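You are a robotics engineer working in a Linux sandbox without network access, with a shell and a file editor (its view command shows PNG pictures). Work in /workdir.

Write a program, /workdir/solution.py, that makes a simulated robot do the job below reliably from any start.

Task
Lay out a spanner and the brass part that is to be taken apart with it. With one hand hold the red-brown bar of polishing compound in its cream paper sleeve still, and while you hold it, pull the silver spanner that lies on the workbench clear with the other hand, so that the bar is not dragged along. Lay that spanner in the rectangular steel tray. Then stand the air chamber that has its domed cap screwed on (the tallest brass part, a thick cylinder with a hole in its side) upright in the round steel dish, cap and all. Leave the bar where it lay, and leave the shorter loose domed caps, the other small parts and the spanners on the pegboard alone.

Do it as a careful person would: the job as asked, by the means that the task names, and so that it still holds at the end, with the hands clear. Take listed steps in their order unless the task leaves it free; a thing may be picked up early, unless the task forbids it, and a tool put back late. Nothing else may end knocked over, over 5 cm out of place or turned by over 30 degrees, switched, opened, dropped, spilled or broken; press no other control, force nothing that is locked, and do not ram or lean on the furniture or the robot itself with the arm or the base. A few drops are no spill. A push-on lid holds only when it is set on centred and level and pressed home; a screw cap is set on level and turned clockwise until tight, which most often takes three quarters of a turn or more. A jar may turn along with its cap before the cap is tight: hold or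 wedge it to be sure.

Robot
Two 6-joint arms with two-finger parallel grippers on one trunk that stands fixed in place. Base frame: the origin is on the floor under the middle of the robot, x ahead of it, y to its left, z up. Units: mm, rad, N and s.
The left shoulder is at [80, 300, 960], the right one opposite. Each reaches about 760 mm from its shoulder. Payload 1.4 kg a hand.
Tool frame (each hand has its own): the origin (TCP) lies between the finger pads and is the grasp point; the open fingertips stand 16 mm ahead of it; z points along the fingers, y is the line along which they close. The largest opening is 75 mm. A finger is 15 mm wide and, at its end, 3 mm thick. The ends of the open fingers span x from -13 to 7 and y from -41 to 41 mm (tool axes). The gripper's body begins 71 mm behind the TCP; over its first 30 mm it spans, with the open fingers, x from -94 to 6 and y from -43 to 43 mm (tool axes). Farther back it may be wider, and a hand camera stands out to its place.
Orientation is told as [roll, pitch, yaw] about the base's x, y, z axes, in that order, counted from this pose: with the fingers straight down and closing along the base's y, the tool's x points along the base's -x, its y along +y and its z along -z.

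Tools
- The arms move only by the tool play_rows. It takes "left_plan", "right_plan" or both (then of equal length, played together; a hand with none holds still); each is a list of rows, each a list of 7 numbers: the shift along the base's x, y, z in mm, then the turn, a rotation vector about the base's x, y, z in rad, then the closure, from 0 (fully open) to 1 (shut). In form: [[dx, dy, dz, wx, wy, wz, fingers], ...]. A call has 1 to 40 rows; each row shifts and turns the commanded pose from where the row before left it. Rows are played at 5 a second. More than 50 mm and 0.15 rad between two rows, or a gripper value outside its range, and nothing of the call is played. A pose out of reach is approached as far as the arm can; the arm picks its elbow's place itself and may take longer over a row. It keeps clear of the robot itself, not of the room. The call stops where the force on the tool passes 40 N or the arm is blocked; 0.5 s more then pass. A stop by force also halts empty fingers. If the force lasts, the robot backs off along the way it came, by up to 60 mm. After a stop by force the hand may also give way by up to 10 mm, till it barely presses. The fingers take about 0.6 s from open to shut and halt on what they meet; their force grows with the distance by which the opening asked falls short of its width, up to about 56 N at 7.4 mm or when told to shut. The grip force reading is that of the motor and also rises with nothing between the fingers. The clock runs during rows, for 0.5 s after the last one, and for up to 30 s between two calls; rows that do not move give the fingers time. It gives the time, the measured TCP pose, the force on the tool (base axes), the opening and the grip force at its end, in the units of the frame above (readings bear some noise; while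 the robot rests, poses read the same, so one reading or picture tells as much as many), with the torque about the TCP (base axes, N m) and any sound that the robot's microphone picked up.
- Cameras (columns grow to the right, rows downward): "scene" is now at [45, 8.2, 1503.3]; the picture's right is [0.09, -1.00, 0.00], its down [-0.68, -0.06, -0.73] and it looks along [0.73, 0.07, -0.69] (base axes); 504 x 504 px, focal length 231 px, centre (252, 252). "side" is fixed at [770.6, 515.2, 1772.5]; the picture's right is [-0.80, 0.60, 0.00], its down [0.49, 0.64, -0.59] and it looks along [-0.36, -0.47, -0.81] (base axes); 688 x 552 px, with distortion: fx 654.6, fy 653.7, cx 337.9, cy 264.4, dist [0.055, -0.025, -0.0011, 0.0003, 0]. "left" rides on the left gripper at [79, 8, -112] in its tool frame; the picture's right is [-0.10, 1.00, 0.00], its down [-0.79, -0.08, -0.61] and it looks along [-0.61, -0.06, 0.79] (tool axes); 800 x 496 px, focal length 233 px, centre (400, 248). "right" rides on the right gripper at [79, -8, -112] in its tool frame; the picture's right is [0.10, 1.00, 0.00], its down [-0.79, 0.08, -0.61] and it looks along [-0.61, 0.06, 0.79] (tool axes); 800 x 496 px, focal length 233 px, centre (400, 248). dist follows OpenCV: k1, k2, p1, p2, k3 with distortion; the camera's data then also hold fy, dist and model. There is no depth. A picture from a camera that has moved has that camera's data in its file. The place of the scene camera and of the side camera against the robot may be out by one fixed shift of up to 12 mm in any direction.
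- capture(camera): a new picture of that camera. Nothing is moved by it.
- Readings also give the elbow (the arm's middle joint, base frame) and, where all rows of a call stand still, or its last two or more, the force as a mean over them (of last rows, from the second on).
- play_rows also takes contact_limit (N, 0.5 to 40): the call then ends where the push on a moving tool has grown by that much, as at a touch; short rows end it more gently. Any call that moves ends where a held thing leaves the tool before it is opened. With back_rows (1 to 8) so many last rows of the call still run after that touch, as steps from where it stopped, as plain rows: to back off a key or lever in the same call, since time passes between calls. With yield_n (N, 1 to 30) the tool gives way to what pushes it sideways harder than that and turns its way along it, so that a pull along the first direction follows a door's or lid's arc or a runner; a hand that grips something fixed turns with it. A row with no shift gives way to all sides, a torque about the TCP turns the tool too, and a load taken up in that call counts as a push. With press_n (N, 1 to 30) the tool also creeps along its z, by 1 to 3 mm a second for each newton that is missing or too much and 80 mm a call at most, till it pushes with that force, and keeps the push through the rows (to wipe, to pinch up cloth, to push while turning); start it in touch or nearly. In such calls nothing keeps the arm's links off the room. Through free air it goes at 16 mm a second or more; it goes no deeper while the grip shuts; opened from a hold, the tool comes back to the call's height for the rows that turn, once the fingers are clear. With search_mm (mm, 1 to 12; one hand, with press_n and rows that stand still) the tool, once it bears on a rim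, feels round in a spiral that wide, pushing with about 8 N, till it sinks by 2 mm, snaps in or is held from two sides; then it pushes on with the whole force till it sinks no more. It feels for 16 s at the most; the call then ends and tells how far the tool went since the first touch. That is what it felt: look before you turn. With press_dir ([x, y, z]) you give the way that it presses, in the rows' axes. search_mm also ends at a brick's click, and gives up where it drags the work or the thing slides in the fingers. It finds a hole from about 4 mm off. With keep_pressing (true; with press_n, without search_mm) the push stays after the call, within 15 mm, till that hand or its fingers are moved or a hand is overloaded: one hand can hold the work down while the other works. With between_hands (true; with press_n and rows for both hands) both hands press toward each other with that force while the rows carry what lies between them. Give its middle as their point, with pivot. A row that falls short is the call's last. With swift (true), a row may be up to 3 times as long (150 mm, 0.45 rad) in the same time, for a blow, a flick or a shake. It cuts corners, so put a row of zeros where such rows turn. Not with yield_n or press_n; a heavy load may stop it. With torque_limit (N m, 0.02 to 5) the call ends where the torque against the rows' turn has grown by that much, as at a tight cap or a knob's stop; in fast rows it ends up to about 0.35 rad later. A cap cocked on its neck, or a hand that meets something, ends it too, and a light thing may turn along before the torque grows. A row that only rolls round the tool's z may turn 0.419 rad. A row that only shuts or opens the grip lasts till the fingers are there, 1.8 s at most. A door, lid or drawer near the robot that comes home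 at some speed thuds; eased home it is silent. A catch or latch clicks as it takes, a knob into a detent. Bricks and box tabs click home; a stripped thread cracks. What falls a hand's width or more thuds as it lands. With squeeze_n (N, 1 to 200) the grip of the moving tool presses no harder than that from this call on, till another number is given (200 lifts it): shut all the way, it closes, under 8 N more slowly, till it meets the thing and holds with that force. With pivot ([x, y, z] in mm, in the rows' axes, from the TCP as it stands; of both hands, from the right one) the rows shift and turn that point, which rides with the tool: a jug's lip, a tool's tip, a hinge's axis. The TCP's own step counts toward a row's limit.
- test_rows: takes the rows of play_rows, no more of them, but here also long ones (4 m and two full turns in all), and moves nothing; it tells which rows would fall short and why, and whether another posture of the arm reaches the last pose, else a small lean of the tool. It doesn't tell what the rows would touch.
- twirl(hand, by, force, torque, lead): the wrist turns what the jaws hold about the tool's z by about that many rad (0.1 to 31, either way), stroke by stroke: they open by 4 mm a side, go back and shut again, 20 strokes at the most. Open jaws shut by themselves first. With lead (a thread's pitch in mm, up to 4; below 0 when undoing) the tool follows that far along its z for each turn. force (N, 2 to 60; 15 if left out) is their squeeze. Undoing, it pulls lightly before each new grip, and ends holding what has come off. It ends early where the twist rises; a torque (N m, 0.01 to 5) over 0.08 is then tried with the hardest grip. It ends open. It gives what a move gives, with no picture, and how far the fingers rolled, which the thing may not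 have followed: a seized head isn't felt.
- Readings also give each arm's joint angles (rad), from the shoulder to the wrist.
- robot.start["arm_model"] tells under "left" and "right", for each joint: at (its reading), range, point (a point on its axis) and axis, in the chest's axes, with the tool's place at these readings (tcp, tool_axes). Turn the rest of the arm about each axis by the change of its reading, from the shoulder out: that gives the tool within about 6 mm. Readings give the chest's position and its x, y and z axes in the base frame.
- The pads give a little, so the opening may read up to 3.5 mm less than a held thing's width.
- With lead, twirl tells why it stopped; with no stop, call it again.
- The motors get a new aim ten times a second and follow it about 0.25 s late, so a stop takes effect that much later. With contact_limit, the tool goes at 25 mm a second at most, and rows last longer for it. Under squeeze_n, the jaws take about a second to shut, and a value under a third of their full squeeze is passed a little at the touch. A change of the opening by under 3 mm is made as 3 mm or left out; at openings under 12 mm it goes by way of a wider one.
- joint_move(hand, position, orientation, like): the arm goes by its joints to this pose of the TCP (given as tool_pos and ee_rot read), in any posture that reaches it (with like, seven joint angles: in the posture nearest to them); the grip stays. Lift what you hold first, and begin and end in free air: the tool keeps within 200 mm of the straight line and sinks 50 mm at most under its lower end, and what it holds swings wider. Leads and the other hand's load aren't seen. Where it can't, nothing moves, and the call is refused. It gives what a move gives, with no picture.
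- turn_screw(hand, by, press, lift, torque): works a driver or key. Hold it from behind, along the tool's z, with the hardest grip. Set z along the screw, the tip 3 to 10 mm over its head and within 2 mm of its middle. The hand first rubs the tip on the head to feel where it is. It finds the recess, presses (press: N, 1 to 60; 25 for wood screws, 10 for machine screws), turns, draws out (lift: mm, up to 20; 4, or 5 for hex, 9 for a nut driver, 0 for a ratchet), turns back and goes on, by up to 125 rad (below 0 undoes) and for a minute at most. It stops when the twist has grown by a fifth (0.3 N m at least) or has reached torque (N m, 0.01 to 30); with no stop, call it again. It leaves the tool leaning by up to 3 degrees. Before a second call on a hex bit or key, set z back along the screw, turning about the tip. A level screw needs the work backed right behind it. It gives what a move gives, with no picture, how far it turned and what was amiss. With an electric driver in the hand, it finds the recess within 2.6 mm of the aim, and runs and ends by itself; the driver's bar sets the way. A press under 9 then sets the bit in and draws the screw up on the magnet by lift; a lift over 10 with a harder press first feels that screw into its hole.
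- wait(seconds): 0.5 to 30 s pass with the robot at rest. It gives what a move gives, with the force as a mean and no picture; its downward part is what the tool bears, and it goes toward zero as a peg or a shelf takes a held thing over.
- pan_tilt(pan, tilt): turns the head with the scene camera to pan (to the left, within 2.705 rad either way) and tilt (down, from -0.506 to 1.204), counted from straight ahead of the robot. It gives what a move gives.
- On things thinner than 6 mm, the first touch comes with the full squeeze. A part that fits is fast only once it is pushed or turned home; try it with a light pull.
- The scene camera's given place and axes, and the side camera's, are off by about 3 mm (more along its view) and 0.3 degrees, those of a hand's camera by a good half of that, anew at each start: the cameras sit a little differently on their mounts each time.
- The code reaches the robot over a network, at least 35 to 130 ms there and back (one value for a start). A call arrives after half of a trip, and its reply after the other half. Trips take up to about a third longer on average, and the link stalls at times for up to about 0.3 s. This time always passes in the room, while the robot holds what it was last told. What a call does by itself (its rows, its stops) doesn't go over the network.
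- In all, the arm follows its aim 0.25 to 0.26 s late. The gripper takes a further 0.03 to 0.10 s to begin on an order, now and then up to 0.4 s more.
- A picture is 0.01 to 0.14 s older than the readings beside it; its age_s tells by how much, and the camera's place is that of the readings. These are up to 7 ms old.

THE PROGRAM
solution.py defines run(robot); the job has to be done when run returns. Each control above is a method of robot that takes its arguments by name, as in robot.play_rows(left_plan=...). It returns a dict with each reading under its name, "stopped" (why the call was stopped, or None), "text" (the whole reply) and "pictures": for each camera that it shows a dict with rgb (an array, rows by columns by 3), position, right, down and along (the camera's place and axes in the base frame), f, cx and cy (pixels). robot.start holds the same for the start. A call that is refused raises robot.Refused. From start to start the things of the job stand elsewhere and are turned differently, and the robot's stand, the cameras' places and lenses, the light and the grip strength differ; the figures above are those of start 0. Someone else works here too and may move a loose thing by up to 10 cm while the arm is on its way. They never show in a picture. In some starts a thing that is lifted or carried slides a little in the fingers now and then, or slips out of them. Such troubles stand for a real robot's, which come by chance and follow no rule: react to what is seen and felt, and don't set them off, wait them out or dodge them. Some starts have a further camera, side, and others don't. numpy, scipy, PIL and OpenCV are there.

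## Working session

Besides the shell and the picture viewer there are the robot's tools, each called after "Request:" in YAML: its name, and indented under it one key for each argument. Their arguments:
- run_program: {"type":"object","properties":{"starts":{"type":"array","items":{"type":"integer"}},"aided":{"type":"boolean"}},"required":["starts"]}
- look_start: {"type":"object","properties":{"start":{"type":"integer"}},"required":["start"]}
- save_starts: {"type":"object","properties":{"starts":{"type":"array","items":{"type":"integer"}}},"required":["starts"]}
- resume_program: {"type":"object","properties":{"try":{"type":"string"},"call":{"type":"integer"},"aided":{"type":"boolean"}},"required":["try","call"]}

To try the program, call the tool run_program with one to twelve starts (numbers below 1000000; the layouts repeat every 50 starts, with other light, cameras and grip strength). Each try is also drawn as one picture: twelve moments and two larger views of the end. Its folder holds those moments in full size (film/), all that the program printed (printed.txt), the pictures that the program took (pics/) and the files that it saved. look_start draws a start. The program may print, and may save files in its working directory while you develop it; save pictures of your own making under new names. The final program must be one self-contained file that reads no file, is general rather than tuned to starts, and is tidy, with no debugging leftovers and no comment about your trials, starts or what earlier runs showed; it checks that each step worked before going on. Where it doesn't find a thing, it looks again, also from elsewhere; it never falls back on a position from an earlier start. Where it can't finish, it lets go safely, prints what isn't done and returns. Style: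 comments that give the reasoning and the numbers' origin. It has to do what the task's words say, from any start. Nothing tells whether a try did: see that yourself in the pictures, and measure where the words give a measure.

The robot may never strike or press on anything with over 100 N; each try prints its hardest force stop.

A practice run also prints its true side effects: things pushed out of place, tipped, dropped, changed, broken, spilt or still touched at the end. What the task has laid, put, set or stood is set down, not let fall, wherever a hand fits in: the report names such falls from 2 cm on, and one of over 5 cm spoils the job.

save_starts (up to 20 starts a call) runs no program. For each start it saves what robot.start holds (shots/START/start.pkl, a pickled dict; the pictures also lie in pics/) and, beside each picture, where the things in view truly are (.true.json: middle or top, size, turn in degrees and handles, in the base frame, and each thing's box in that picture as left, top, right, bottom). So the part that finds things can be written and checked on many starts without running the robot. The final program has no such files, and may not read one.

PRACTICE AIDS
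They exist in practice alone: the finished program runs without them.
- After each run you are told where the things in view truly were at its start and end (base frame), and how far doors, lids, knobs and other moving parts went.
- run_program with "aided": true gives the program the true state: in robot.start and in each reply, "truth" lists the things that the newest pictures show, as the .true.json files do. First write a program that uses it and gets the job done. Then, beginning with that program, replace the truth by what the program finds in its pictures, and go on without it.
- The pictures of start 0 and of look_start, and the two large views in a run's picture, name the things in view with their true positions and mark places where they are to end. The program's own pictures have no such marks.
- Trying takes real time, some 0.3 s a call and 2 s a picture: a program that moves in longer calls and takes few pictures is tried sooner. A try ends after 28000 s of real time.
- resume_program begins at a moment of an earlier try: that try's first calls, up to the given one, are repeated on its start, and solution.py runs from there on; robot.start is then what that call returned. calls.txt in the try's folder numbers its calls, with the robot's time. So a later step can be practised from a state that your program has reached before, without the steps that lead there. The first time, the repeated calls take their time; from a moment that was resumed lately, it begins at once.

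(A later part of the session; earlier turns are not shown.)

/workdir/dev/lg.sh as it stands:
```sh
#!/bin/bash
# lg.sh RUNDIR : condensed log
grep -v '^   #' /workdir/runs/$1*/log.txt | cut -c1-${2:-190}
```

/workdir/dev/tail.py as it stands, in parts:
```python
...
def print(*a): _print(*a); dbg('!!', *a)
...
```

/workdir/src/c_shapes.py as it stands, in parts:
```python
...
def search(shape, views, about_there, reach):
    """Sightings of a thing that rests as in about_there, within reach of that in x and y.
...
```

Request:
run_program:
  starts: [204,209,210,211,213,214]
  aided: true

```text
start 204: the program ran to its end; ended at 463 s after 267 calls; force stops 0; side effects: none; picture: runs/025_start204/film.png
truly, at the start (base frame, mm): bar of polishing compound middle [515.0, 117.0, 893.0], turned 11.0 degrees; 13 mm spanner middle [399.0, -21.0, 884.0], turned -84.0 degrees; parts tray top [506.0, -273.0, 884.0], turned 89.0 degrees; air chamber middle [500.0, 240.0, 901.0], turned -90.0 degrees; dish top [421.0, 482.0, 894.0], turned -127.0 degrees; domed cap middle [500.0, 240.0, 942.0], turned -90.0 degrees; steel parts dish middle [421.0, 482.0, 901.0], turned -127.0 degrees; threaded pipe nipple middle [588.0, 298.0, 886.0], turned -77.0 degrees; threaded pipe nipple middle [593.0, 286.0, 886.0], turned -77.0 degrees; threaded pipe nipple middle [599.0, 274.0, 886.0], turned -77.0 degrees; brass tube brush middle [460.0, -689.0, 887.0], turned -98.0 degrees; threaded pipe nipple middle [602.0, 260.0, 886.0], turned -81.0 degrees; threaded pipe nipple middle [603.0, 247.0, 886.0], turned -81.0 degrees; threaded pipe nipple middle [609.0, 235.0, 886.0], turned -79.0 degrees; threaded pipe nipple middle [610.0, 222.0, 886.0],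 turned -80.0 degrees; threaded pipe nipple middle [612.0, 209.0, 886.0], turned -79.0 degrees
truly, at the end (base frame, mm): bar of polishing compound middle [518.0, 113.0, 893.0], turned 10.0 degrees; 13 mm spanner middle [484.0, -223.0, 899.0], turned -99.0 degrees; parts tray top [501.0, -271.0, 884.0], turned 89.0 degrees; air chamber middle [500.0, 240.0, 901.0], turned -90.0 degrees; dish top [421.0, 482.0, 894.0], turned -127.0 degrees; domed cap middle [500.0, 240.0, 942.0], turned -90.0 degrees; hand pump middle [630.0, -330.0, 1003.0], slid to -0.0 (shut 0.0, open 40.0); clamp ram middle [640.0, -230.0, 1050.0], slid to 0.0 (shut 0.0, open 32.0); steel parts tray middle [501.0, -271.0, 891.0], turned 89.0 degrees; clamp lever middle [660.0, -208.0, 1090.0], turned to 0.0 degrees (shut 0.0, open 90.0); sealing pad middle [640.0, -230.0, 983.0], slid to -0.0 (shut 0.0, open 13.0); threaded pipe nipple middle [588.0, 298.0, 886.0], turned -77.0 degrees; threaded pipe nipple middle [593.0, 286.0, 886.0], turned -77.0 degrees; vent button middle [620.0, -285.0, 912.0], slid to -0.0 (shut 0.0, open 4.0); threaded pipe nipple middle [599.0, 274.0, 886.0], turned -77.0 degrees; threaded pipe nipple middle [602.0, 260.0, 886.0], turned -81.0 degrees
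truly, parts that move: bristles of the tube brush slides from 0 (shut) to 3 (open) mm: -0 at the start, -0 to -0 on the way, -0 at the end; hand pump slides from 0 (shut) to 40 (open) mm: -0 at the start, -0 to -0 on the way, -0 at the end; vent button slides from 0 (shut) to 4 (open) mm: -0 at the start, -0 to -0 on the way, -0 at the end; clamp ram slides from 0 (shut) to 32 (open) mm: 0 at the start, 0 to 0 on the way, 0 at the end; clamp lever turns from 0 (shut) to 90 (open) degrees: 0 at the start, 0 to 0 on the way, 0 at the end; sealing pad slides from 0 (shut) to 13 (open) mm: -0 at the start, -0 to -0 on the way, -0 at the end; gauge needle turns from 0 (shut) to 275 (open) degrees: -0 at the start, -0 to -0 on the way, -0 at the end
Trying again: the spanner has moved.
Trying again: the spanner has slipped out.
Trying again: there is no room to set the spanner down.
Trying again: there is no room to set the spanner down.
Trying again: there is no room to set the spanner down.
Trying again: there is no room to set the spanner down.
Trying again: there is no room to set the spanner down.
Trying again: there is no room to set the spanner down.
Trying again: there is no room to set the spanner down.
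Trying again: there is no room to set the spanner down.
Trying again: there is no room to set the spanner down.
Trying again: there is no room to set the spanner down.
Not done, as there is no room to set the spanner down: the spanner is not in the tray and the chamber is not in the dish.

start 209: the program ran to its end; ended at 238 s after 149 calls; force stops 0; side effects: parts tray was pushed out of place; picture: runs/025_start209/film.png
truly, at the start (base frame, mm): bar of polishing compound middle [564.0, -40.0, 893.0], turned 42.0 degrees; 13 mm spanner middle [509.0, -173.0, 884.0], turned -158.0 degrees; parts tray top [438.0, -449.0, 884.0], turned 121.0 degrees; air chamber middle [550.0, 90.0, 901.0], turned -90.0 degrees; dish top [477.0, 336.0, 894.0], turned 11.0 degrees; steel parts dish middle [477.0, 336.0, 901.0], turned 11.0 degrees; steel parts tray middle [438.0, -449.0, 891.0], turned 121.0 degrees; domed cap middle [550.0, 90.0, 942.0], turned -90.0 degrees; threaded pipe nipple middle [638.0, 148.0, 886.0], turned -77.0 degrees; threaded pipe nipple middle [643.0, 136.0, 886.0], turned -77.0 degrees; threaded pipe nipple middle [649.0, 124.0, 886.0], turned -77.0 degrees; vent button middle [670.0, -435.0, 912.0], slid to -0.0 (shut 0.0, open 4.0); threaded pipe nipple middle [652.0, 110.0, 886.0], turned -81.0 degrees; threaded pipe nipple middle [679.0, 164.0, 886.0], turned -73.0 degrees; threaded pipe nipple middle [653.0, 97.0, 886.0], turned -81.0 degrees; sealing pad middle [690.0, -380.0, 983.0], slid to -0.0 (shut 0.0, open 13.0)
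truly, at the end (base frame, mm): bar of polishing compound middle [565.0, -40.0, 893.0], turned 44.0 degrees; 13 mm spanner middle [483.0, -451.0, 888.0], turned -178.0 degrees; parts tray top [482.0, -451.0, 884.0], turned 152.0 degrees; air chamber middle [550.0, 90.0, 901.0], turned -90.0 degrees; dish top [477.0, 336.0, 894.0], turned 11.0 degrees; steel parts dish middle [477.0, 336.0, 901.0], turned 11.0 degrees; steel parts tray middle [482.0, -451.0, 891.0], turned 152.0 degrees; clamp ram middle [690.0, -380.0, 1050.0], slid to 0.0 (shut 0.0, open 32.0); domed cap middle [550.0, 90.0, 942.0], turned -90.0 degrees; clamp lever middle [710.0, -358.0, 1090.0], turned to 0.0 degrees (shut 0.0, open 90.0); sealing pad middle [690.0, -380.0, 983.0], slid to -0.0 (shut 0.0, open 13.0); hand pump middle [680.0, -480.0, 1003.0], slid to -0.0 (shut 0.0, open 40.0); threaded pipe nipple middle [638.0, 148.0, 886.0], turned -77.0 degrees; vent button middle [670.0, -435.0, 912.0], slid to -0.0 (shut 0.0, open 4.0); threaded pipe nipple middle [643.0, 136.0, 886.0], turned -77.0 degrees; threaded pipe nipple middle [649.0, 124.0, 886.0], turned -77.0 degrees
truly, parts that move: vent button slides from 0 (shut) to 4 (open) mm: -0 at the start, -0 to -0 on the way, -0 at the end; sealing pad slides from 0 (shut) to 13 (open) mm: -0 at the start, -0 to -0 on the way, -0 at the end; clamp ram slides from 0 (shut) to 32 (open) mm: 0 at the start, 0 to 0 on the way, 0 at the end; hand pump slides from 0 (shut) to 40 (open) mm: -0 at the start, -0 to -0 on the way, -0 at the end; clamp lever turns from 0 (shut) to 90 (open) degrees: 0 at the start, 0 to 0 on the way, 0 at the end; gauge needle turns from 0 (shut) to 275 (open) degrees: -0 at the start, -0 to -0 on the way, -0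 at the end
Trying again: the bar has moved.
Trying again: the spanner has slipped out.
Trying again: there is no room to set the spanner down.
Trying again: there is no room to set the spanner down.
Trying again: there is no room to set the spanner down.
Trying again: there is no room to set the spanner down.
Trying again: the tray has moved.
Done: the spanner lies in the tray and the chamber stands in the dish.

start 210: the program ran to its end; ended at 356 s after 184 calls; force stops 0; side effects: none; picture: runs/025_start210/film.png
truly, at the start (base frame, mm): bar of polishing compound middle [407.0, 21.0, 893.0], turned 44.0 degrees; 13 mm spanner middle [599.0, -7.0, 884.0], turned -94.0 degrees; parts tray top [540.0, -236.0, 884.0], turned 36.0 degrees; air chamber middle [550.0, 190.0, 901.0], turned -90.0 degrees; dish top [436.0, 231.0, 894.0], turned -177.0 degrees; steel parts dish middle [436.0, 231.0, 901.0], turned -177.0 degrees; steel parts tray middle [540.0, -236.0, 891.0], turned 36.0 degrees; domed cap middle [550.0, 190.0, 942.0], turned -90.0 degrees; threaded pipe nipple middle [638.0, 248.0, 886.0], turned -77.0 degrees; threaded pipe nipple middle [643.0, 236.0, 886.0], turned -77.0 degrees; threaded pipe nipple middle [649.0, 224.0, 886.0], turned -77.0 degrees; threaded pipe nipple middle [652.0, 210.0, 886.0], turned -81.0 degrees; threaded pipe nipple middle [653.0, 197.0, 886.0], turned -81.0 degrees; threaded pipe nipple middle [659.0, 185.0, 886.0], turned -79.0 degrees; threaded pipe nipple middle [660.0, 172.0, 886.0], turned -80.0 degrees; tin of wax middle [630.0, -470.0, 891.0], turned -90.0 degrees
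truly, at the end (base frame, mm): bar of polishing compound middle [405.0, 24.0, 893.0], turned 45.0 degrees; 13 mm spanner middle [690.0, -31.0, 884.0], turned -119.0 degrees; parts tray top [548.0, -234.0, 884.0], turned 33.0 degrees; air chamber middle [550.0, 190.0, 901.0], turned -90.0 degrees; dish top [436.0, 231.0, 894.0], turned -177.0 degrees; steel parts dish middle [436.0, 231.0, 901.0], turned -177.0 degrees; domed cap middle [550.0, 190.0, 942.0], turned -90.0 degrees; steel parts tray middle [548.0, -234.0, 891.0], turned 33.0 degrees; clamp ram middle [690.0, -280.0, 1050.0], slid to 0.0 (shut 0.0, open 32.0); hand pump middle [680.0, -380.0, 1003.0], slid to -0.0 (shut 0.0, open 40.0); clamp lever middle [710.0, -258.0, 1090.0], turned to 0.0 degrees (shut 0.0, open 90.0); sealing pad middle [690.0, -280.0, 983.0], slid to -0.0 (shut 0.0, open 13.0); threaded pipe nipple middle [638.0, 248.0, 886.0], turned -77.0 degrees; threaded pipe nipple middle [643.0, 236.0, 886.0], turned -77.0 degrees; vent button middle [670.0, -335.0, 912.0], slid to -0.0 (shut 0.0, open 4.0); threaded pipe nipple middle [649.0, 224.0, 886.0], turned -77.0 degrees
truly, parts that move: vent button slides from 0 (shut) to 4 (open) mm: -0 at the start, -0 to -0 on the way, -0 at the end; parts scale tare button slides from 0 (shut) to 2 (open) mm: -0 at the start, -0 to -0 on the way, -0 at the end; sealing pad slides from 0 (shut) to 13 (open) mm: -0 at the start, -0 to -0 on the way, -0 at the end; hand pump slides from 0 (shut) to 40 (open) mm: -0 at the start, -0 to -0 on the way, -0 at the end; clamp ram slides from 0 (shut) to 32 (open) mm: 0 at the start, 0 to 0 on the way, 0 at the end; clamp lever turns from 0 (shut) to 90 (open) degrees: 0 at the start, 0 to 0 on the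 way, 0 at the end
Trying again: the bar has moved.
Trying again: the fingers missed the spanner.
Trying again: the fingers missed the spanner.
Trying again: the fingers missed the spanner.
Trying again: the fingers missed the spanner.
Trying again: stopped in row 6 (right hand): the held thing left the tool; the commanded pose is now the measured one.
Trying again: the fingers missed the spanner.
Trying again: there is no grip that would bring the spanner to the tray.
Trying again: the bar and the spanner can't be reached together.
Trying again: the bar and the spanner can't be reached together.
Trying again: the bar and the spanner can't be reached together.
Trying again: the bar and the spanner can't be reached together.
Not done, as the bar and the spanner can't be reached together: the spanner is not in the tray and the chamber is not in the dish.

start 211: the program ran to its end; ended at 190 s after 112 calls; force stops 0; side effects: none; picture: runs/025_start211/film.png
truly, at the start (base frame, mm): bar of polishing compound middle [580.0, -12.0, 893.0], turned 116.0 degrees; 13 mm spanner middle [418.0, 41.0, 884.0], turned -176.0 degrees; parts tray top [473.0, -245.0, 884.0], turned 44.0 degrees; air chamber middle [550.0, 190.0, 901.0], turned -90.0 degrees; dish top [503.0, 393.0, 894.0], turned 13.0 degrees; steel parts tray middle [473.0, -245.0, 891.0], turned 44.0 degrees; steel parts dish middle [503.0, 393.0, 901.0], turned 13.0 degrees; domed cap middle [550.0, 190.0, 942.0], turned -90.0 degrees; threaded pipe nipple middle [638.0, 248.0, 886.0], turned -77.0 degrees; threaded pipe nipple middle [643.0, 236.0, 886.0], turned -77.0 degrees; threaded pipe nipple middle [649.0, 224.0, 886.0], turned -77.0 degrees; threaded pipe nipple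 middle [652.0, 210.0, 886.0], turned -81.0 degrees; threaded pipe nipple middle [653.0, 197.0, 886.0], turned -81.0 degrees; tin of wax middle [630.0, -470.0, 891.0], turned -90.0 degrees; lid of the wax tin middle [630.0, -470.0, 900.0], turned -90.0 degrees; vent button middle [670.0, -335.0, 912.0], slid to -0.0 (shut 0.0, open 4.0)
truly, at the end (base frame, mm): bar of polishing compound middle [582.0, -12.0, 893.0], turned 115.0 degrees; 13 mm spanner middle [473.0, -246.0, 888.0], turned -105.0 degrees; parts tray top [474.0, -246.0, 884.0], turned 45.0 degrees; air chamber middle [550.0, 190.0, 901.0], turned -90.0 degrees; dish top [503.0, 393.0, 894.0], turned 13.0 degrees; domed cap middle [550.0, 190.0, 942.0], turned -90.0 degrees; steel parts tray middle [474.0, -246.0, 891.0], turned 45.0 degrees; steel parts dish middle [503.0, 393.0, 901.0], turned 13.0 degrees; clamp ram middle [690.0, -280.0, 1050.0], slid to 0.0 (shut 0.0, open 32.0); hand pump middle [680.0, -380.0, 1003.0], slid to -0.0 (shut 0.0, open 40.0); clamp lever middle [710.0, -258.0, 1090.0], turned to 0.0 degrees (shut 0.0, open 90.0); sealing pad middle [690.0, -280.0, 983.0], slid to -0.0 (shut 0.0, open 13.0); threaded pipe nipple middle [638.0, 248.0, 886.0], turned -77.0 degrees; vent button middle [670.0, -335.0, 912.0], slid to -0.0 (shut 0.0, open 4.0); threaded pipe nipple middle [643.0, 236.0, 886.0], turned -77.0 degrees; threaded pipe nipple middle [649.0, 224.0, 886.0], turned -77.0 degrees
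truly, parts that move: vent button slides from 0 (shut) to 4 (open) mm: -0 at the start, -0 to -0 on the way, -0 at the end; sealing pad slides from 0 (shut) to 13 (open) mm: -0 at the start, -0 to -0 on the way, -0 at the end; hand pump slides from 0 (shut) to 40 (open) mm: -0 at the start, -0 to -0 on the way, -0 at the end; clamp ram slides from 0 (shut) to 32 (open) mm: 0 at the start, 0 to 0 on the way, 0 at the end; clamp lever turns from 0 (shut) to 90 (open) degrees: 0 at the start, 0 to 0 on the way, 0 at the end
Trying again: the bar has moved.
Trying again: the spanner has slipped out.
Done: the spanner lies in the tray and the chamber stands in the dish.

start 213: the program ran to its end; ended at 466 s after 273 calls; force stops 0; side effects: none; picture: runs/025_start213/film.png
truly, at the start (base frame, mm): bar of polishing compound middle [537.0, 67.0, 893.0], turned 4.0 degrees; 13 mm spanner middle [611.0, -91.0, 884.0], turned 28.0 degrees; parts tray top [607.0, -264.0, 884.0], turned 123.0 degrees; air chamber middle [650.0, 190.0, 901.0], turned -90.0 degrees; dish top [524.0, 279.0, 894.0], turned 95.0 degrees; steel parts tray middle [607.0, -264.0, 891.0], turned 123.0 degrees; steel parts dish middle [524.0, 279.0, 901.0], turned 95.0 degrees; domed cap middle [650.0, 190.0, 942.0], turned -90.0 degrees; tin of wax middle [730.0, -470.0, 891.0], turned -90.0 degrees; lid of the wax tin middle [730.0, -470.0, 900.0], turned -90.0 degrees; vent button middle [770.0, -335.0, 912.0], slid to -0.0 (shut 0.0, open 4.0); sealing pad middle [790.0, -280.0, 983.0], slid to -0.0 (shut 0.0, open 13.0); hand pump middle [780.0, -380.0, 1003.0], slid to -0.0 (shut 0.0, open 40.0); clamp ram middle [790.0, -280.0, 1050.0], slid to 0.0 (shut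 0.0, open 32.0); threaded pipe nipple middle [738.0, 248.0, 886.0], turned -77.0 degrees; threaded pipe nipple middle [743.0, 236.0, 886.0], turned -77.0 degrees
truly, at the end (base frame, mm): bar of polishing compound middle [540.0, 65.0, 893.0], turned 5.0 degrees; 13 mm spanner middle [663.0, -218.0, 905.0], turned 3.0 degrees; parts tray top [623.0, -257.0, 884.0], turned 122.0 degrees; air chamber middle [650.0, 190.0, 901.0], turned -90.0 degrees; dish top [524.0, 279.0, 894.0], turned 95.0 degrees; steel parts dish middle [524.0, 279.0, 901.0], turned 95.0 degrees; domed cap middle [650.0, 190.0, 942.0], turned -90.0 degrees; steel parts tray middle [623.0, -257.0, 891.0], turned 122.0 degrees; clamp ram middle [790.0, -280.0, 1050.0], slid to 0.0 (shut 0.0, open 32.0); hand pump middle [780.0, -380.0, 1003.0], slid to -0.0 (shut 0.0, open 40.0); clamp lever middle [810.0, -258.0, 1090.0], turned to 0.0 degrees (shut 0.0, open 90.0); sealing pad middle [790.0, -280.0, 983.0], slid to -0.0 (shut 0.0, open 13.0); threaded pipe nipple middle [738.0, 248.0, 886.0], turned -77.0 degrees; threaded pipe nipple middle [743.0, 236.0, 886.0], turned -77.0 degrees; threaded pipe nipple middle [749.0, 224.0, 886.0], turned -77.0 degrees; vent button middle [770.0, -335.0, 912.0], slid to -0.0 (shut 0.0, open 4.0)
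truly, parts that move: vent button slides from 0 (shut) to 4 (open) mm: -0 at the start, -0 to -0 on the way, -0 at the end; sealing pad slides from 0 (shut) to 13 (open) mm: -0 at the start, -0 to -0 on the way, -0 at the end; hand pump slides from 0 (shut) to 40 (open) mm: -0 at the start, -0 to -0 on the way, -0 at the end; clamp ram slides from 0 (shut) to 32 (open) mm: 0 at the start, 0 to 0 on the way, 0 at the end; clamp lever turns from 0 (shut) to 90 (open) degrees: 0 at the start, 0 to 0 on the way, 0 at the end; gauge needle turns from 0 (shut) to 275 (open) degrees: -0 at the start, -0 to -0 on the way, -0 at the end
Trying again: the spanner has moved.
Trying again: the spanner has slipped out.
Trying again: there is no room to set the spanner down.
Trying again: there is no room to set the spanner down.
Trying again: there is no room to set the spanner down.
Trying again: there is no room to set the spanner down.
Trying again: there is no room to set the spanner down.
Trying again: the spanner has slipped out.
Trying again: there is no room to set the spanner down.
Trying again: there is no room to set the spanner down.
Trying again: the spanner has slipped out.
Trying again: there is no room to set the spanner down.
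Not done, as there is no room to set the spanner down: the spanner is not in the tray and the chamber is not in the dish.

start 214: the program ran to its end; ended at 337 s after 202 calls; force stops 0; side effects: none; picture: runs/025_start214/film.png
truly, at the start (base frame, mm): bar of polishing compound middle [441.0, 164.0, 893.0], turned -80.0 degrees; 13 mm spanner middle [430.0, -60.0, 884.0], turned -156.0 degrees; parts tray top [463.0, -247.0, 884.0], turned -50.0 degrees; air chamber middle [550.0, 240.0, 901.0], turned -90.0 degrees; dish top [464.0, 474.0, 894.0], turned -154.0 degrees; steel parts tray middle [463.0, -247.0, 891.0], turned -50.0 degrees; steel parts dish middle [464.0, 474.0, 901.0], turned -154.0 degrees; domed cap middle [550.0, 240.0, 942.0], turned -90.0 degrees; threaded pipe nipple middle [638.0, 298.0, 886.0], turned -77.0 degrees; threaded pipe nipple middle [643.0, 286.0, 886.0], turned -77.0 degrees; threaded pipe nipple middle [649.0, 274.0, 886.0], turned -77.0 degrees; tin of wax middle [630.0, -420.0, 891.0], turned -90.0 degrees; lid of the wax tin middle [630.0, -420.0, 900.0], turned -90.0 degrees; threaded pipe nipple middle [652.0, 260.0, 886.0], turned -81.0 degrees; threaded pipe nipple middle [653.0, 247.0, 886.0], turned -81.0 degrees; threaded pipe nipple middle [659.0, 235.0, 886.0], turned -79.0 degrees
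truly, at the end (base frame, mm): bar of polishing compound middle [439.0, 164.0, 893.0], turned -80.0 degrees; 13 mm spanner middle [462.0, -267.0, 888.0], turned -85.0 degrees; parts tray top [461.0, -266.0, 884.0], turned -55.0 degrees; air chamber middle [550.0, 240.0, 901.0], turned -90.0 degrees; dish top [464.0, 474.0, 894.0], turned -154.0 degrees; domed cap middle [550.0, 240.0, 942.0], turned -90.0 degrees; steel parts tray middle [461.0, -266.0, 891.0], turned -55.0 degrees; hand pump middle [680.0, -330.0, 1003.0], slid to -0.0 (shut 0.0, open 40.0); clamp ram middle [690.0, -230.0, 1050.0], slid to 0.0 (shut 0.0, open 32.0); steel parts dish middle [464.0, 474.0, 901.0], turned -154.0 degrees; sealing pad middle [690.0, -230.0, 983.0], slid to -0.0 (shut 0.0, open 13.0); clamp lever middle [710.0, -208.0, 1090.0], turned to 0.0 degrees (shut 0.0, open 90.0); threaded pipe nipple middle [638.0, 298.0, 886.0], turned -77.0 degrees; vent button middle [670.0, -285.0, 912.0], slid to -0.0 (shut 0.0, open 4.0); lid of the wax tin middle [630.0, -420.0, 900.0], turned -90.0 degrees; threaded pipe nipple middle [643.0, 286.0, 886.0], turned -77.0 degrees
truly, parts that move: vent button slides from 0 (shut) to 4 (open) mm: -0 at the start, -0 to -0 on the way, -0 at the end; hand pump slides from 0 (shut) to 40 (open) mm: -0 at the start, -0 to -0 on the way, -0 at the end; sealing pad slides from 0 (shut) to 13 (open) mm: -0 at the start, -0 to -0 on the way, -0 at the end; clamp ram slides from 0 (shut) to 32 (open) mm: 0 at the start, 0 to 0 on the way, 0 at the end; clamp lever turns from 0 (shut) to 90 (open) degrees: 0 at the start, 0 to 0 on the way, 0 at the end; gauge needle turns from 0 (shut) to 275 (open) degrees: -0 at the start, -0 to -0 on the way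, -0 at the end
Trying again: the spanner has moved.
Trying again: the spanner has slipped out.
Trying again: there is no room to set the spanner down.
Trying again: there is no room to set the spanner down.
Trying again: there is no room to set the spanner down.
Trying again: there is no room to set the spanner down.
Trying again: there is no room to set the spanner down.
Trying again: there is no room to set the spanner down.
Done: the spanner lies in the tray and the chamber stands in the dish.
```

```bash
cd /workdir; for s in 204 209 213 214; do echo == $s; dev/lg.sh 025_start$s 200 | awk '/DROP/{f=1} f' | grep 'grip\|load spanner\|look spanner\|found spanner\|descended\|!!' | sed 's/\] \[[^]]*\] load/] load/' | head -11; done
```

```text
== 204
!! Trying again: the spanner has slipped out.
  found spanner [ 483.5 -224.9  895.9] y-105 t9 edge 0.40 score 0.36 true [ 486. -224.  904.] y-110 t2
  grip u-11 z17 yaw180 tilt0 pitch24
  look spanner [ 479.8 -221.3  895.9] y-112 t9 edge 0.33 col 1.00 free 0.86 true [ 486. -224.  904.] y-110 t2
  descended to +21.5 (until 24), off line 1.1
  look spanner [ 479.9 -221.4  895.9] y-112 t9 edge 0.31 col 1.00 free 0.89 true [ 486. -224.  904.] y-110 t2
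  descended to -13.0 (until -12), off line 1.9
  gripped 12.8
  view #74 r m0.60 [-8.3 -1.7 -2.7] load spanner [ 476.5 -218.   941.3] y-111 t1 sc 0.45 slip [-2.3  2.2 -1.3] 9 true [ 484. -223.  948.] y-110 t2
!! Trying again: there is no room to set the spanner down.
  view #81 r m0.61 [-8.2 -2.5 -2.6] load spanner [ 476.6 -219.1  941.7] y-110 t1 sc 0.47 slip [-2.3  2.2 -1.6] 9 true [ 484. -223.  948.] y-110 t2
== 209
!! Trying again: the spanner has slipped out.
  found spanner [ 457.  -379.9  901.7] y173 t0 edge 0.50 score 0.50 true [ 453. -379.  904.] y173 t3
  grip u-11 z17 yaw180 tilt0 pitch32
  look spanner [ 457.7 -380.1  901.7] y173 t0 edge 0.43 col 0.48 free 1.00 true [ 453. -379.  904.] y173 t3
  descended to +22.3 (until 24), off line 0.9
  look spanner [ 458.3 -380.5  901.7] y174 t0 edge 0.40 col 0.51 free 1.00 true [ 453. -379.  904.] y173 t3
  descended to -12.5 (until -12), off line 0.9
  gripped 12.7
  view #76 r m0.63 [ 2.5 -4.2 -0.4] load spanner [ 462.  -381.5  922.5] y175 t1 sc 0.60 slip [-4.6  1.2  4.4] 1 true [ 455. -379.  926.] y174 t1
!! Trying again: there is no room to set the spanner down.
  view #83 r m0.62 [ 2.6 -4.2 -0.4] load spanner [ 462.1 -381.5  922.2] y175 t1 sc 0.63 slip [-4.5  1.2  4.6] 1 true [ 455. -379.  926.] y174 t1
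== 213
!! Trying again: the spanner has slipped out.
  found spanner [ 577.6 -235.6  901.7] y-6 t0 edge 0.37 score 0.37 true [ 587. -223.  906.] y-4 t1
  grip u19 z17 yaw-0 tilt0 pitch40
  look spanner [ 577.1 -234.4  901.7] y-4 t0 edge 0.40 col 0.75 free 0.96 true [ 587. -223.  906.] y-4 t1
  descended to +23.6 (until 24), off line 1.0
  look spanner [ 576.9 -234.8  901.7] y-5 t0 edge 0.46 col 0.50 free 1.00 true [ 587. -223.  906.] y-4 t1
  descended to -12.5 (until -12), off line 2.7
  gripped 13.4
  view #80 r m0.75 [-10.1 -10.3  -7.3] load spanner [ 575.8 -234.   918.6] y-4 t2 sc 0.43 slip [1.  1.  0.2] 1 true [ 586. -224.  923.] y-4 t2
!! Trying again: there is no room to set the spanner down.
  view #88 r m0.76 [ -9.8 -10.3  -7.5] load spanner [ 576.  -235.4  925. ] y-5 t2 sc 0.42 slip [ 1.1 -0.6 -1. ] 1 true [ 587. -224.  929.] y-4 t2
== 214
!! Trying again: the spanner has slipped out.
  found spanner [ 447.5 -178.   901.7] y-175 t0 edge 0.51 score 0.51 true [ 444. -179.  904.] y-175 t2
  grip u4 z17 yaw180 tilt0 pitch32
  look spanner [ 448.  -177.8  901.7] y-175 t0 edge 0.46 col 0.93 free 1.00 true [ 444. -179.  904.] y-175 t2
  descended to +22.6 (until 24), off line 0.4
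  look spanner [ 447.4 -177.5  901.7] y-174 t0 edge 0.43 col 0.84 free 1.00 true [ 444. -179.  904.] y-175 t2
  descended to -11.0 (until -12), off line 0.5
  gripped 13.3
  view #79 r m0.54 [ 4.2 -4.5 -5.8] load spanner [ 451.1 -175.5  924.8] y-173 t0 sc 0.48 slip [-1.8  1.5  1.1] 0 true [ 446. -176.  928.] y-173 t2
!! Trying again: there is no room to set the spanner down.
  view #86 r m0.56 [ 4.3 -4.4 -6. ] load spanner [ 451.3 -175.3  924.6] y-173 t0 sc 0.49 slip [-2.   1.5  1.2] -0 true [ 447. -176.  928.] y-173 t2
```

```bash
cd /workdir; awk '/take right spanner|take left spanner/{f=1} f' runs/025_start210/log.txt | cut -c1-150 | head -24; dev/lg.sh 025_start210 150 | grep 'take\|grip\|look spanner\|until -12\|!!' | head -50
```

```text
  71s take right spanner 2674
  grip u4 z17 yaw156 tilt-6 pitch48
   #34 r n6 d[0. 0. 0.] {'squeeze_n': 200}-> [ 435.2 -309.6 1096.8] F[1.9 0.2 2.1] op47.9 g0  
  74s travel right [581.3 -27.7 946.8]
   #35 r n12 d[ 146.1  278.5 -159.1] -> [578.2 -36.2 940.8] F[5.8 3.  2.3] op47.9 g0  
  view #36 r m0.71 [-1.2  9.9  8.4] [ 3.1 -2.  -2.5]
  look spanner [603.2   2.6 880. ] y-94 t0 edge 0.53 col 0.83 free 1.00 true [599.  -7. 884.] y-94 t1
   #37 r n4 d[  8.9   4.  -17.9] -> [588.3 -28.8 928. ] F[ 2.1 -0.2  1.9] op47.9 g0  
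   #38 r n3 d[  2.7   1.  -17.8] -> [592.4 -26.5 911.2] F[-0.1  0.1  1.7] op47.9 g0  
  descended to +24.1 (until 24), off line 2.2
  view #39 r m0.66 [-2.   8.9 11.3] [ 3.2 -2.4 -2.4]
  look spanner [603.4   2.9 880. ] y-95 t0 edge 0.51 col 0.87 free 0.95 true [599.  -7. 884.] y-94 t1
   #40 r n3 d[  2.4   3.3 -13.2] -> [590.7 -26.3 890.9] F[-7.6 -3.7 -0.3] op47.9 g0  
   #41 r n2 d[ 6.7  6.  -1.4] -> [599.8 -19.7 891.2] F[-8.6 -3.6 -0.1] op47.9 g0  
   #42 r n2 d[ 1.4  1.6 -4.5] -> [600.6 -18.8 888.1] F[-6.4 -4.4 -0.2] op47.9 g0  
   #43 r n2 d[ 1.4  1.6 -4.5] -> [601.7 -17.8 888.1] F[-8.5 -4.5  0.4] op47.9 g0  
  descended to +1.0 (until -12), off line 4.0
   #44 r n3 d[  5.    5.6 -16.3] -> [609.4 -14.4 887.3] F[-14.   -7.9   3.1] op47.9 g0  
   #45 r n11 d[0. 0. 0.] {'squeeze_n': 40}-> [617.5  -2.2 889.6] F[-6.4 -3.   2.7] op0.0 g9  
!! Trying again: the fingers missed the spanner.
  99s recover spanner the fingers missed t
   #46 r n12 d[0. 0. 0.] {'squeeze_n': 200}-> [624.6  -8.  887.6] F[-5.7 -2.3  1.4] op47.6 g0  
   #47 r n6 d[-19.3 -16.9  48.7] -> [590.6 -24.5 905.4] F[ 6.7  2.7 -0.1] op47.9 g0  
   #48 r n4 d[14.7 -0.4 30.9] -> [601.1 -26.3 931.4] F[-4.6 -0.7 -2. ] op47.9 g0  
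!! BELIEF spanner [-57.6  24.7   0. ]
!! BELIEF bar [ 45.7 -25.8   0. ]
  27s take right bar 66
  grip u-48 z20 yaw-0 tilt-6 pitch40
!! Trying again: the bar has moved.
  50s take left bar 363
  grip u0 z20 yaw-0 tilt-6 pitch10
  descended to +1.1 (until -12), off line 1.3
  gripped 37.0
  71s take right spanner 2674
  grip u4 z17 yaw156 tilt-6 pitch48
  look spanner [603.2   2.6 880. ] y-94 t0 edge 0.53 col 0.83 free 1.00 true [599.  -7. 884.] y-94 t1
  look spanner [603.4   2.9 880. ] y-95 t0 edge 0.51 col 0.87 free 0.95 true [599.  -7. 884.] y-94 t1
  descended to +1.0 (until -12), off line 4.0
!! Trying again: the fingers missed the spanner.
 143s take right spanner 3214
  grip u19 z17 yaw156 tilt-6 pitch48
  look spanner [621.1   0.3 880. ] y-102 t0 edge 0.51 col 0.69 free 1.00 true [617.  -9. 884.] y-102 t1
  look spanner [614.6   2.4 880. ] y-97 t0 edge 0.50 col 0.50 free 0.58 true [617.  -9. 884.] y-102 t1
  descended to +0.4 (until -12), off line 5.2
!! Trying again: the fingers missed the spanner.
 211s take right spanner 3214
  grip u19 z17 yaw156 tilt-6 pitch48
  look spanner [637.1  -2.9 880. ] y-108 t0 edge 0.53 col 0.72 free 1.00 true [633. -12. 884.] y-109 t1
  look spanner [636.7  -2.5 880. ] y-109 t0 edge 0.53 col 0.74 free 0.88 true [633. -12. 884.] y-109 t1
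  descended to -0.4 (until -12), off line 4.4
!! Trying again: the fingers missed the spanner.
 311s take right spanner 3754
  grip u34 z17 yaw156 tilt-6 pitch48
  look spanner [656.6  -9.9 880. ] y-116 t0 edge 0.49 col 0.67 free 1.00 true [652. -19. 884.] y-116 t1
  look spanner [656.2  -9.6 880. ] y-117 t0 edge 0.45 col 0.74 free 0.83 true [652. -19. 884.] y-116 t1
  descended to -0.4 (until -12), off line 3.7
!! Trying again: the fingers missed the spanner.
 395s take right spanner 4303
  grip u49 z16 yaw156 tilt0 pitch48
  look spanner [670.9 -10.3 880. ] y-119 t0 edge 0.49 col 0.60 free 1.00 true [666. -21. 884.] y-118 t1
  look spanner [670.1 -12.5 880. ] y-118 t0 edge 0.49 col 0.76 free 0.64 true [666. -21. 884.] y-118 t1
  descended to -3.0 (until -12), off line 3.8
!! Trying again: stopped in row 6 (right hand): the held thing left the tool; the commanded pose is now the measured one.
 465s take right spanner 4293
  grip u49 z17 yaw148 tilt-6 pitch48
  look spanner [682.8 -14.3 879.7] y-119 t0 edge 0.52 col 0.65 free 1.00 true [677. -25. 884.] y-119 t1
  look spanner [682.2 -17.5 879.7] y-120 t0 edge 0.51 col 0.83 free 0.52 true [677. -25. 884.] y-119 t1
  descended to +0.4 (until -12), off line 3.1
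!! Trying again: the fingers missed the spanner.
!! Trying again: there is no grip that would bring the spanner to the tray.
 534s recover spanner there is no grip tha
!! Trying again: the bar and the spanner can't be reached together.
!! Trying again: the bar and the spanner can't be reached together.
!! Trying again: the bar and the spanner can't be reached together.
```

```bash
cd /workdir/dev; cat > t_stats.py <<'E'
import glob,re,collections,sys
R=collections.defaultdict(list)
for f in sorted(glob.glob('/workdir/runs/0*/log.txt')):
    run=f.split('/')[-2]
    if int(run[:3])<int(sys.argv[1]): continue
    L=open(f).read().split('\n')
    for i,l in enumerate(L):
        if re.search(r'take \w+ spanner',l):
            m=re.search(r'u(-?\d+) z(-?\d+) yaw(-?\d+) tilt(-?\d+) pitch(-?\d+)',L[i+1])
            if not m: continue
            u,z,yaw,tilt,p=map(int,m.groups()); sw=abs((yaw+90)%180-90); out='ok'
            for k in L[i+2:]:
                if re.search(r's take ',k) or 'until -15' in k: break
                if k.startswith('!! Try') or 'DROP' in k:
                    out='ok' if 'DROP' in k or 'no room' in k or 'tray has' in k else 'miss' if 'missed' in k else 'slip' if 'slip' in k or 'left the tool' in k else 'other'; break
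            if out!='other': R[sw,abs(tilt),'p48' if p>=48 else 'p40' if p>=40 else 'p<40'].append((out,run.replace('_start','/')))
for k in sorted(R): print(k,collections.Counter(o for o,_ in R[k]).most_common(),[o[0]+r for o,r in R[k] if o!='ok' or k[0]>=16])
E
python t_stats.py 10; cat t_plan.py
```

```text
(0, 0, 'p40') [('ok', 13), ('slip', 5), ('miss', 1)] ['s013/13', 's016/16', 's017/109', 's020/109', 'm023/29', 's025/213']
(0, 0, 'p48') [('ok', 1)] []
(0, 0, 'p<40') [('ok', 51), ('slip', 5), ('miss', 3)] ['s014/51', 's014/54', 's014/54', 'm016/59', 'm016/59', 'm016/59', 's017/56', 's025/213']
(0, 6, 'p<40') [('ok', 1)] []
(8, 0, 'p40') [('ok', 3), ('slip', 1)] ['s022/27']
(8, 0, 'p48') [('ok', 2), ('slip', 1)] ['s022/22']
(8, 6, 'p<40') [('slip', 1)] ['s013/23']
(16, 6, 'p48') [('ok', 2)] ['o013/0', 'o023/200']
(24, 0, 'p48') [('slip', 1)] ['s025/210']
(24, 6, 'p48') [('miss', 4), ('ok', 1)] ['o013/10', 'm025/210', 'm025/210', 'm025/210', 'm025/210']
(32, 6, 'p48') [('miss', 1)] ['m025/210']
import sys; sys.path.insert(0,'dev')
from data import *
import multiprocessing as mp
class R:
    start={h+k:v for h,s in HANDS.items() for k,v in (('_tool_pos',[190,570*s,1040]),('_ee_rot',[0,-.2,1.13*s]),('_opening',75))}
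def truth2(s):
    try: return truth(s)
    except Exception: return pickle.load(open('/tmp/t4.pkl','rb'))
def desc(name,i):
    G=GRIPS[name].poses[i]; e=Rotation.from_matrix(axes(G)@DOWN).as_euler('ZXY',degrees=True)
    return 'u%3.0f z%2.0f yaw%4.0f t%3.0f p%3.0f'%((G@[-3,0,12,1])[0]+0.01,G[2,3],e[0],e[1],-e[2])
def mkroom(T):
    arms=[Arm(R,h) for h in HANDS]; room=Room(arms); room.things=T; room.front_edge=T['chamber'][0,3]-190
    return arms,room
def job(s):
    arms,room=mkroom(truth(s)); t=time.time()
    h,hold=room.share_out()
    o=f'{s:2d} '
    if h:
        p=room.other(h); h.read=room.things['bar']@GRIPS['bar'].poses[hold]; h.opening=36; cs=room.bringing(p,'spanner'); pull=cs.argmin(); d=cs.min(); h.note(R.start)
        o+=h.hand[0]+' bar '+desc('bar',hold)+' | sp '+desc('spanner',pull)+' direct %.1f'%d
    o+=' %.1fs'%(time.time()-t); t=time.time()
    cs=room.bringing(arms[0],'chamber'); o+=' | ch %.1f '%cs.min()+desc('chamber',cs.argmin())+' %.1fs'%(time.time()-t)
    return o
if __name__=='__main__':
  with mp.Pool(2) as p:
    for o in p.imap(job,range(30)): print(o,flush=True)
```

```bash
cd /workdir; for s in 022_start22 022_start27 023_start200 022_start25; do echo == $s; awk '/take right spanner/{f=1} f' runs/$s/log.txt | awk '/until -12/{f=1} f' | head -9 | cut -c1-130; done; export OMP_NUM_THREADS=1 OPENBLAS_NUM_THREADS=1; cd dev; sed -i 's#except Exception: return pickle.load(open(./tmp/t4.pkl.,.rb.))#except Exception: return truth(0)#' t_plan.py; cd ..; python dev/t_plan.py 2>&1 | cut -c1-112
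```

```text
== 022_start22
  descended to -3.7 (until -12), off line 1.7
   #36 r n3 d[  7.3   0.3 -16.4] -> [645.6 -94.  884.4] F[-12.2  -3.4   5.9] op47.9 g0  
   #37 r n11 d[0. 0. 0.] {'squeeze_n': 40}-> [653.1 -94.3 884.3] F[-7.2 -2.6  4.3] op12.6 g37  
  gripped 12.6
 106s pull_clear right
   #39 r n3 d[ 0.  0. 12.] -> [651.5 -94.7 885. ] F[-9.4 -3.5  1.1] op12.2 g36  
   #40 r n2 d[ 1.6  0.4 11.3] -> [651.5 -94.9 886.1] F[-2.6 -0.2  0.8] op12.2 g36  
   #41 r n2 d[ 1.6  0.6 10.2] -> [651.3 -95.5 886.5] F[-1.8 -0.1 -0.9] op12.2 g36  
   #42 r n2 d[1.8 1.2 9.8] -> [651.4 -96.1 886.3] F[-3.5 -0.9 -1.7] op12.2 g36  
== 022_start27
  descended to -0.1 (until -12), off line 3.7
   #37 r n3 d[  6.1  -1.  -16.9] -> [573.  -43.9 899. ] F[-5.1 -0.2  7.7] op48.1 g0  
   #38 r n12 d[0. 0. 0.] {'squeeze_n': 40}-> [587.8 -42.9 899.5] F[-1.9 -0.3  4.6] op12.4 g39  
  gripped 12.4
 109s pull_clear right
   #40 r n3 d[ 0.  0. 12.] -> [586.9 -43.1 899.9] F[-7.  -2.9  0.1] op12.4 g39  
   #41 r n2 d[ 0.9  0.2 11.6] -> [583.3 -44.9 901.3] F[2.7 2.5 1. ] op12.2 g39  
   #42 r n2 d[ 4.5  2.  10.2] -> [583.8 -44.4 901.6] F[2.8 1.7 0.3] op12.2 g39  
   #43 r n2 d[4.  1.5 9.9] -> [586.3 -43.  903.2] F[ 2.6  1.9 -0.5] op12.2 g39  
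== 023_start200
  descended to +0.7 (until -12), off line 2.6
   #40 r n3 d[  7.3  -1.9 -16.3] -> [621.8 -75.1 897.7] F[-11.4  -4.2   6.9] op48.3 g0  
   #41 r n12 d[0. 0. 0.] {'squeeze_n': 40}-> [636.4 -78.1 896.2] F[-4.1 -1.8  4.2] op12.5 g31  
  gripped 12.5
 153s pull_clear right
   #43 r n3 d[ 0.  0. 12.] -> [634.1 -78.  896.8] F[-12.8  -7.2  -0.5] op12.5 g31  
   #44 r n2 d[ 2.3 -0.1 11.4] -> [633.3 -78.8 897.9] F[5.4 5.1 2.8] op12.5 g31  
   #45 r n2 d[ 3.1  0.7 10.3] -> [633.2 -79.3 898. ] F[-2.7 -1.7  0.2] op12.5 g31  
   #46 r n2 d[ 3.2  1.2 10.2] -> [633.  -78.7 899. ] F[11.4  7.   0.1] op12.5 g31  
== 022_start25
  descended to -0.6 (until -12), off line 2.7
   #36 r n3 d[  5.7  -2.3 -16.9] -> [533.9 -36.6 893.7] F[-3.9  0.5  7.2] op48.1 g0  
   #37 r n12 d[0. 0. 0.] {'squeeze_n': 40}-> [541.1 -34.7 893.5] F[-0.9  0.7  5.4] op12.5 g36  
  gripped 12.5
  98s pull_clear right
   #39 r n3 d[ 0.  0. 12.] -> [541.3 -34.7 893.8] F[-6.6 -3.7  1.8] op12.5 g35  
   #40 r n2 d[-0.2  0.  11.7] -> [537.1 -39.2 895. ] F[-5.1 -2.5 -0.4] op12.5 g35  
   #41 r n3 d[ 4.   4.5 10.5] -> [540.4 -36.8 898.1] F[-1.6 -1.  -1.4] op12.5 g35  
   #42 r n2 d[0.7 2.1 7.4] -> [542.  -35.4 900.6] F[ 1.5  1.3 -1.5] op12.5 g35  
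 0 l bar u  0 z26 yaw  -0 t-18 p 30 | sp u  4 z17 yaw-164 t  6 p 48 direct 8.1 0.6s | ch 0.0 u  2 z27 yaw  75 t 
 1 l bar u  0 z17 yaw 180 t  0 p 20 | sp u  4 z17 yaw  -0 t  0 p 24 direct 0.2 1.7s | ch 0.0 u  4 z28 yaw  45 t 
 2 l bar u-24 z29 yaw  -0 t 24 p 20 | sp u  4 z17 yaw  -0 t  0 p 24 direct 0.2 3.2s | ch 0.0 u  4 z28 yaw  45 t 
 3 l bar u  0 z26 yaw 180 t-18 p 10 | sp u-11 z17 yaw 180 t  0 p 16 direct 0.7 2.4s | ch 0.0 u -3 z28 yaw 120 t 
 4 l bar u  0 z17 yaw  -0 t  0 p 20 | sp u  4 z17 yaw 180 t  0 p 24 direct 0.3 1.8s | ch 0.0 u  4 z28 yaw  30 t 
 5 l bar u 24 z17 yaw  -0 t  0 p 40 | sp u-11 z17 yaw  -0 t  0 p 40 direct 3.3 1.5s | ch 0.1 u -5 z27 yaw 135 t 
 6 l bar u  0 z17 yaw 180 t  0 p 30 | sp u  4 z17 yaw 180 t  0 p 32 direct 0.4 0.3s | ch 0.6 u -3 z27 yaw 120 t 
 7 l bar u-48 z17 yaw  -0 t  0 p 30 | sp u  4 z17 yaw 180 t  0 p 24 direct 0.2 1.4s | ch 0.0 u  6 z27 yaw  30 t 
 8 l bar u  0 z22 yaw 180 t 12 p 50 | sp u  4 z17 yaw 180 t  0 p 24 direct 0.2 2.5s | ch 0.0 u  1 z28 yaw  75 t 
 9 l bar u 48 z29 yaw 180 t 24 p-10 | sp u  4 z17 yaw 180 t  0 p 40 direct 1.0 0.8s | ch 0.0 u  6 z27 yaw  30 t 
10 l bar u  0 z20 yaw  -0 t -6 p 10 | sp u-11 z16 yaw 156 t  0 p 48 direct 9.3 0.6s | ch 0.0 u  3 z28 yaw  60 t 
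11 l bar u 48 z20 yaw 180 t -6 p 40 | sp u  4 z17 yaw-172 t  0 p 40 direct 1.9 1.9s | ch 0.0 u  4 z28 yaw  45 t 
12 r bar u-48 z21 yaw  -0 t -6 p 30 | sp u-11 z17 yaw  -0 t  0 p 32 direct 7.1 1.7s | ch 0.0 u  2 z27 yaw  75 t 
13 l bar u  0 z17 yaw  -0 t  0 p 30 | sp u  4 z17 yaw  -0 t  0 p 40 direct 0.8 0.2s | ch 0.7 u -2 z27 yaw 105 t 
14 l bar u  0 z17 yaw  -0 t  0 p 20 | sp u  4 z17 yaw 180 t  0 p 16 direct 0.0 1.6s | ch 0.0 u  4 z28 yaw  45 t 
15 l bar u  0 z17 yaw  -0 t  0 p 10 | sp u  4 z17 yaw  -0 t  0 p 24 direct 0.2 1.9s | ch 0.0 u  4 z28 yaw  45 t 
16 l bar u 48 z28 yaw  -0 t-24 p 40 | sp u 19 z17 yaw 180 t  0 p 40 direct 2.5 1.9s | ch 0.0 u  3 z27 yaw  60 t 
17 r bar u  0 z17 yaw 180 t  0 p 40 | sp u  4 z17 yaw 180 t  0 p 24 direct 6.6 2.5s | ch 0.0 u  4 z28 yaw  45 t 
18 l bar u-24 z17 yaw 180 t  0 p 20 | sp u  4 z17 yaw 180 t  0 p 32 direct 0.4 1.8s | ch 0.0 u  4 z28 yaw  45 t 
19 l bar u 24 z17 yaw 180 t  0 p 20 | sp u  4 z17 yaw 180 t  0 p 32 direct 0.4 0.3s | ch 0.0 u  4 z28 yaw  45 t 
20 l bar u  0 z23 yaw 180 t 12 p 10 | sp u  4 z17 yaw  -0 t  0 p 24 direct 0.2 0.5s | ch 0.0 u  5 z27 yaw  45 t 
21 l bar u  0 z17 yaw 180 t  0 p 10 | sp u  4 z17 yaw 180 t  0 p 24 direct 0.2 1.1s | ch 0.0 u  4 z28 yaw  30 t 
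22 l bar u 24 z17 yaw  -0 t  0 p 30 | sp u 19 z17 yaw 180 t  0 p 40 direct 2.6 0.9s | ch 0.5 u  2 z27 yaw  75 t 
23 l bar u 24 z26 yaw  -0 t-12 p-20 | sp u-26 z17 yaw-164 t  0 p 40 direct 5.0 0.8s | ch 0.0 u  2 z27 yaw  75 t 
24 l bar u  0 z17 yaw 180 t  0 p 20 | sp u  4 z17 yaw 180 t  0 p 24 direct 0.2 1.3s | ch 0.0 u  4 z28 yaw  45 t 
25 l bar u  0 z17 yaw 180 t  0 p 10 | sp u  4 z17 yaw   8 t  0 p 40 direct 1.5 1.1s | ch 0.0 u  4 z28 yaw  45 t 
26 l bar u-24 z17 yaw  -0 t  0 p 20 | sp u  4 z18 yaw   8 t  0 p -8 direct 2.8 2.0s | ch 0.1 u  5 z28 yaw  15 t 
27 l bar u  0 z17 yaw  -0 t  0 p 20 | sp u  4 z17 yaw 180 t  0 p 40 direct 1.3 1.1s | ch 0.0 u  5 z27 yaw  45 t 
28 l bar u  0 z21 yaw 180 t  6 p 20 | sp u  4 z17 yaw  -0 t  0 p 24 direct 0.2 1.1s | ch 0.0 u  5 z27 yaw  45 t 
29 l bar u 24 z17 yaw  -0 t  0 p 30 | sp u  4 z17 yaw  -0 t  0 p 40 direct 0.8 0.3s | ch 0.0 u  5 z27 yaw  45 t 
```

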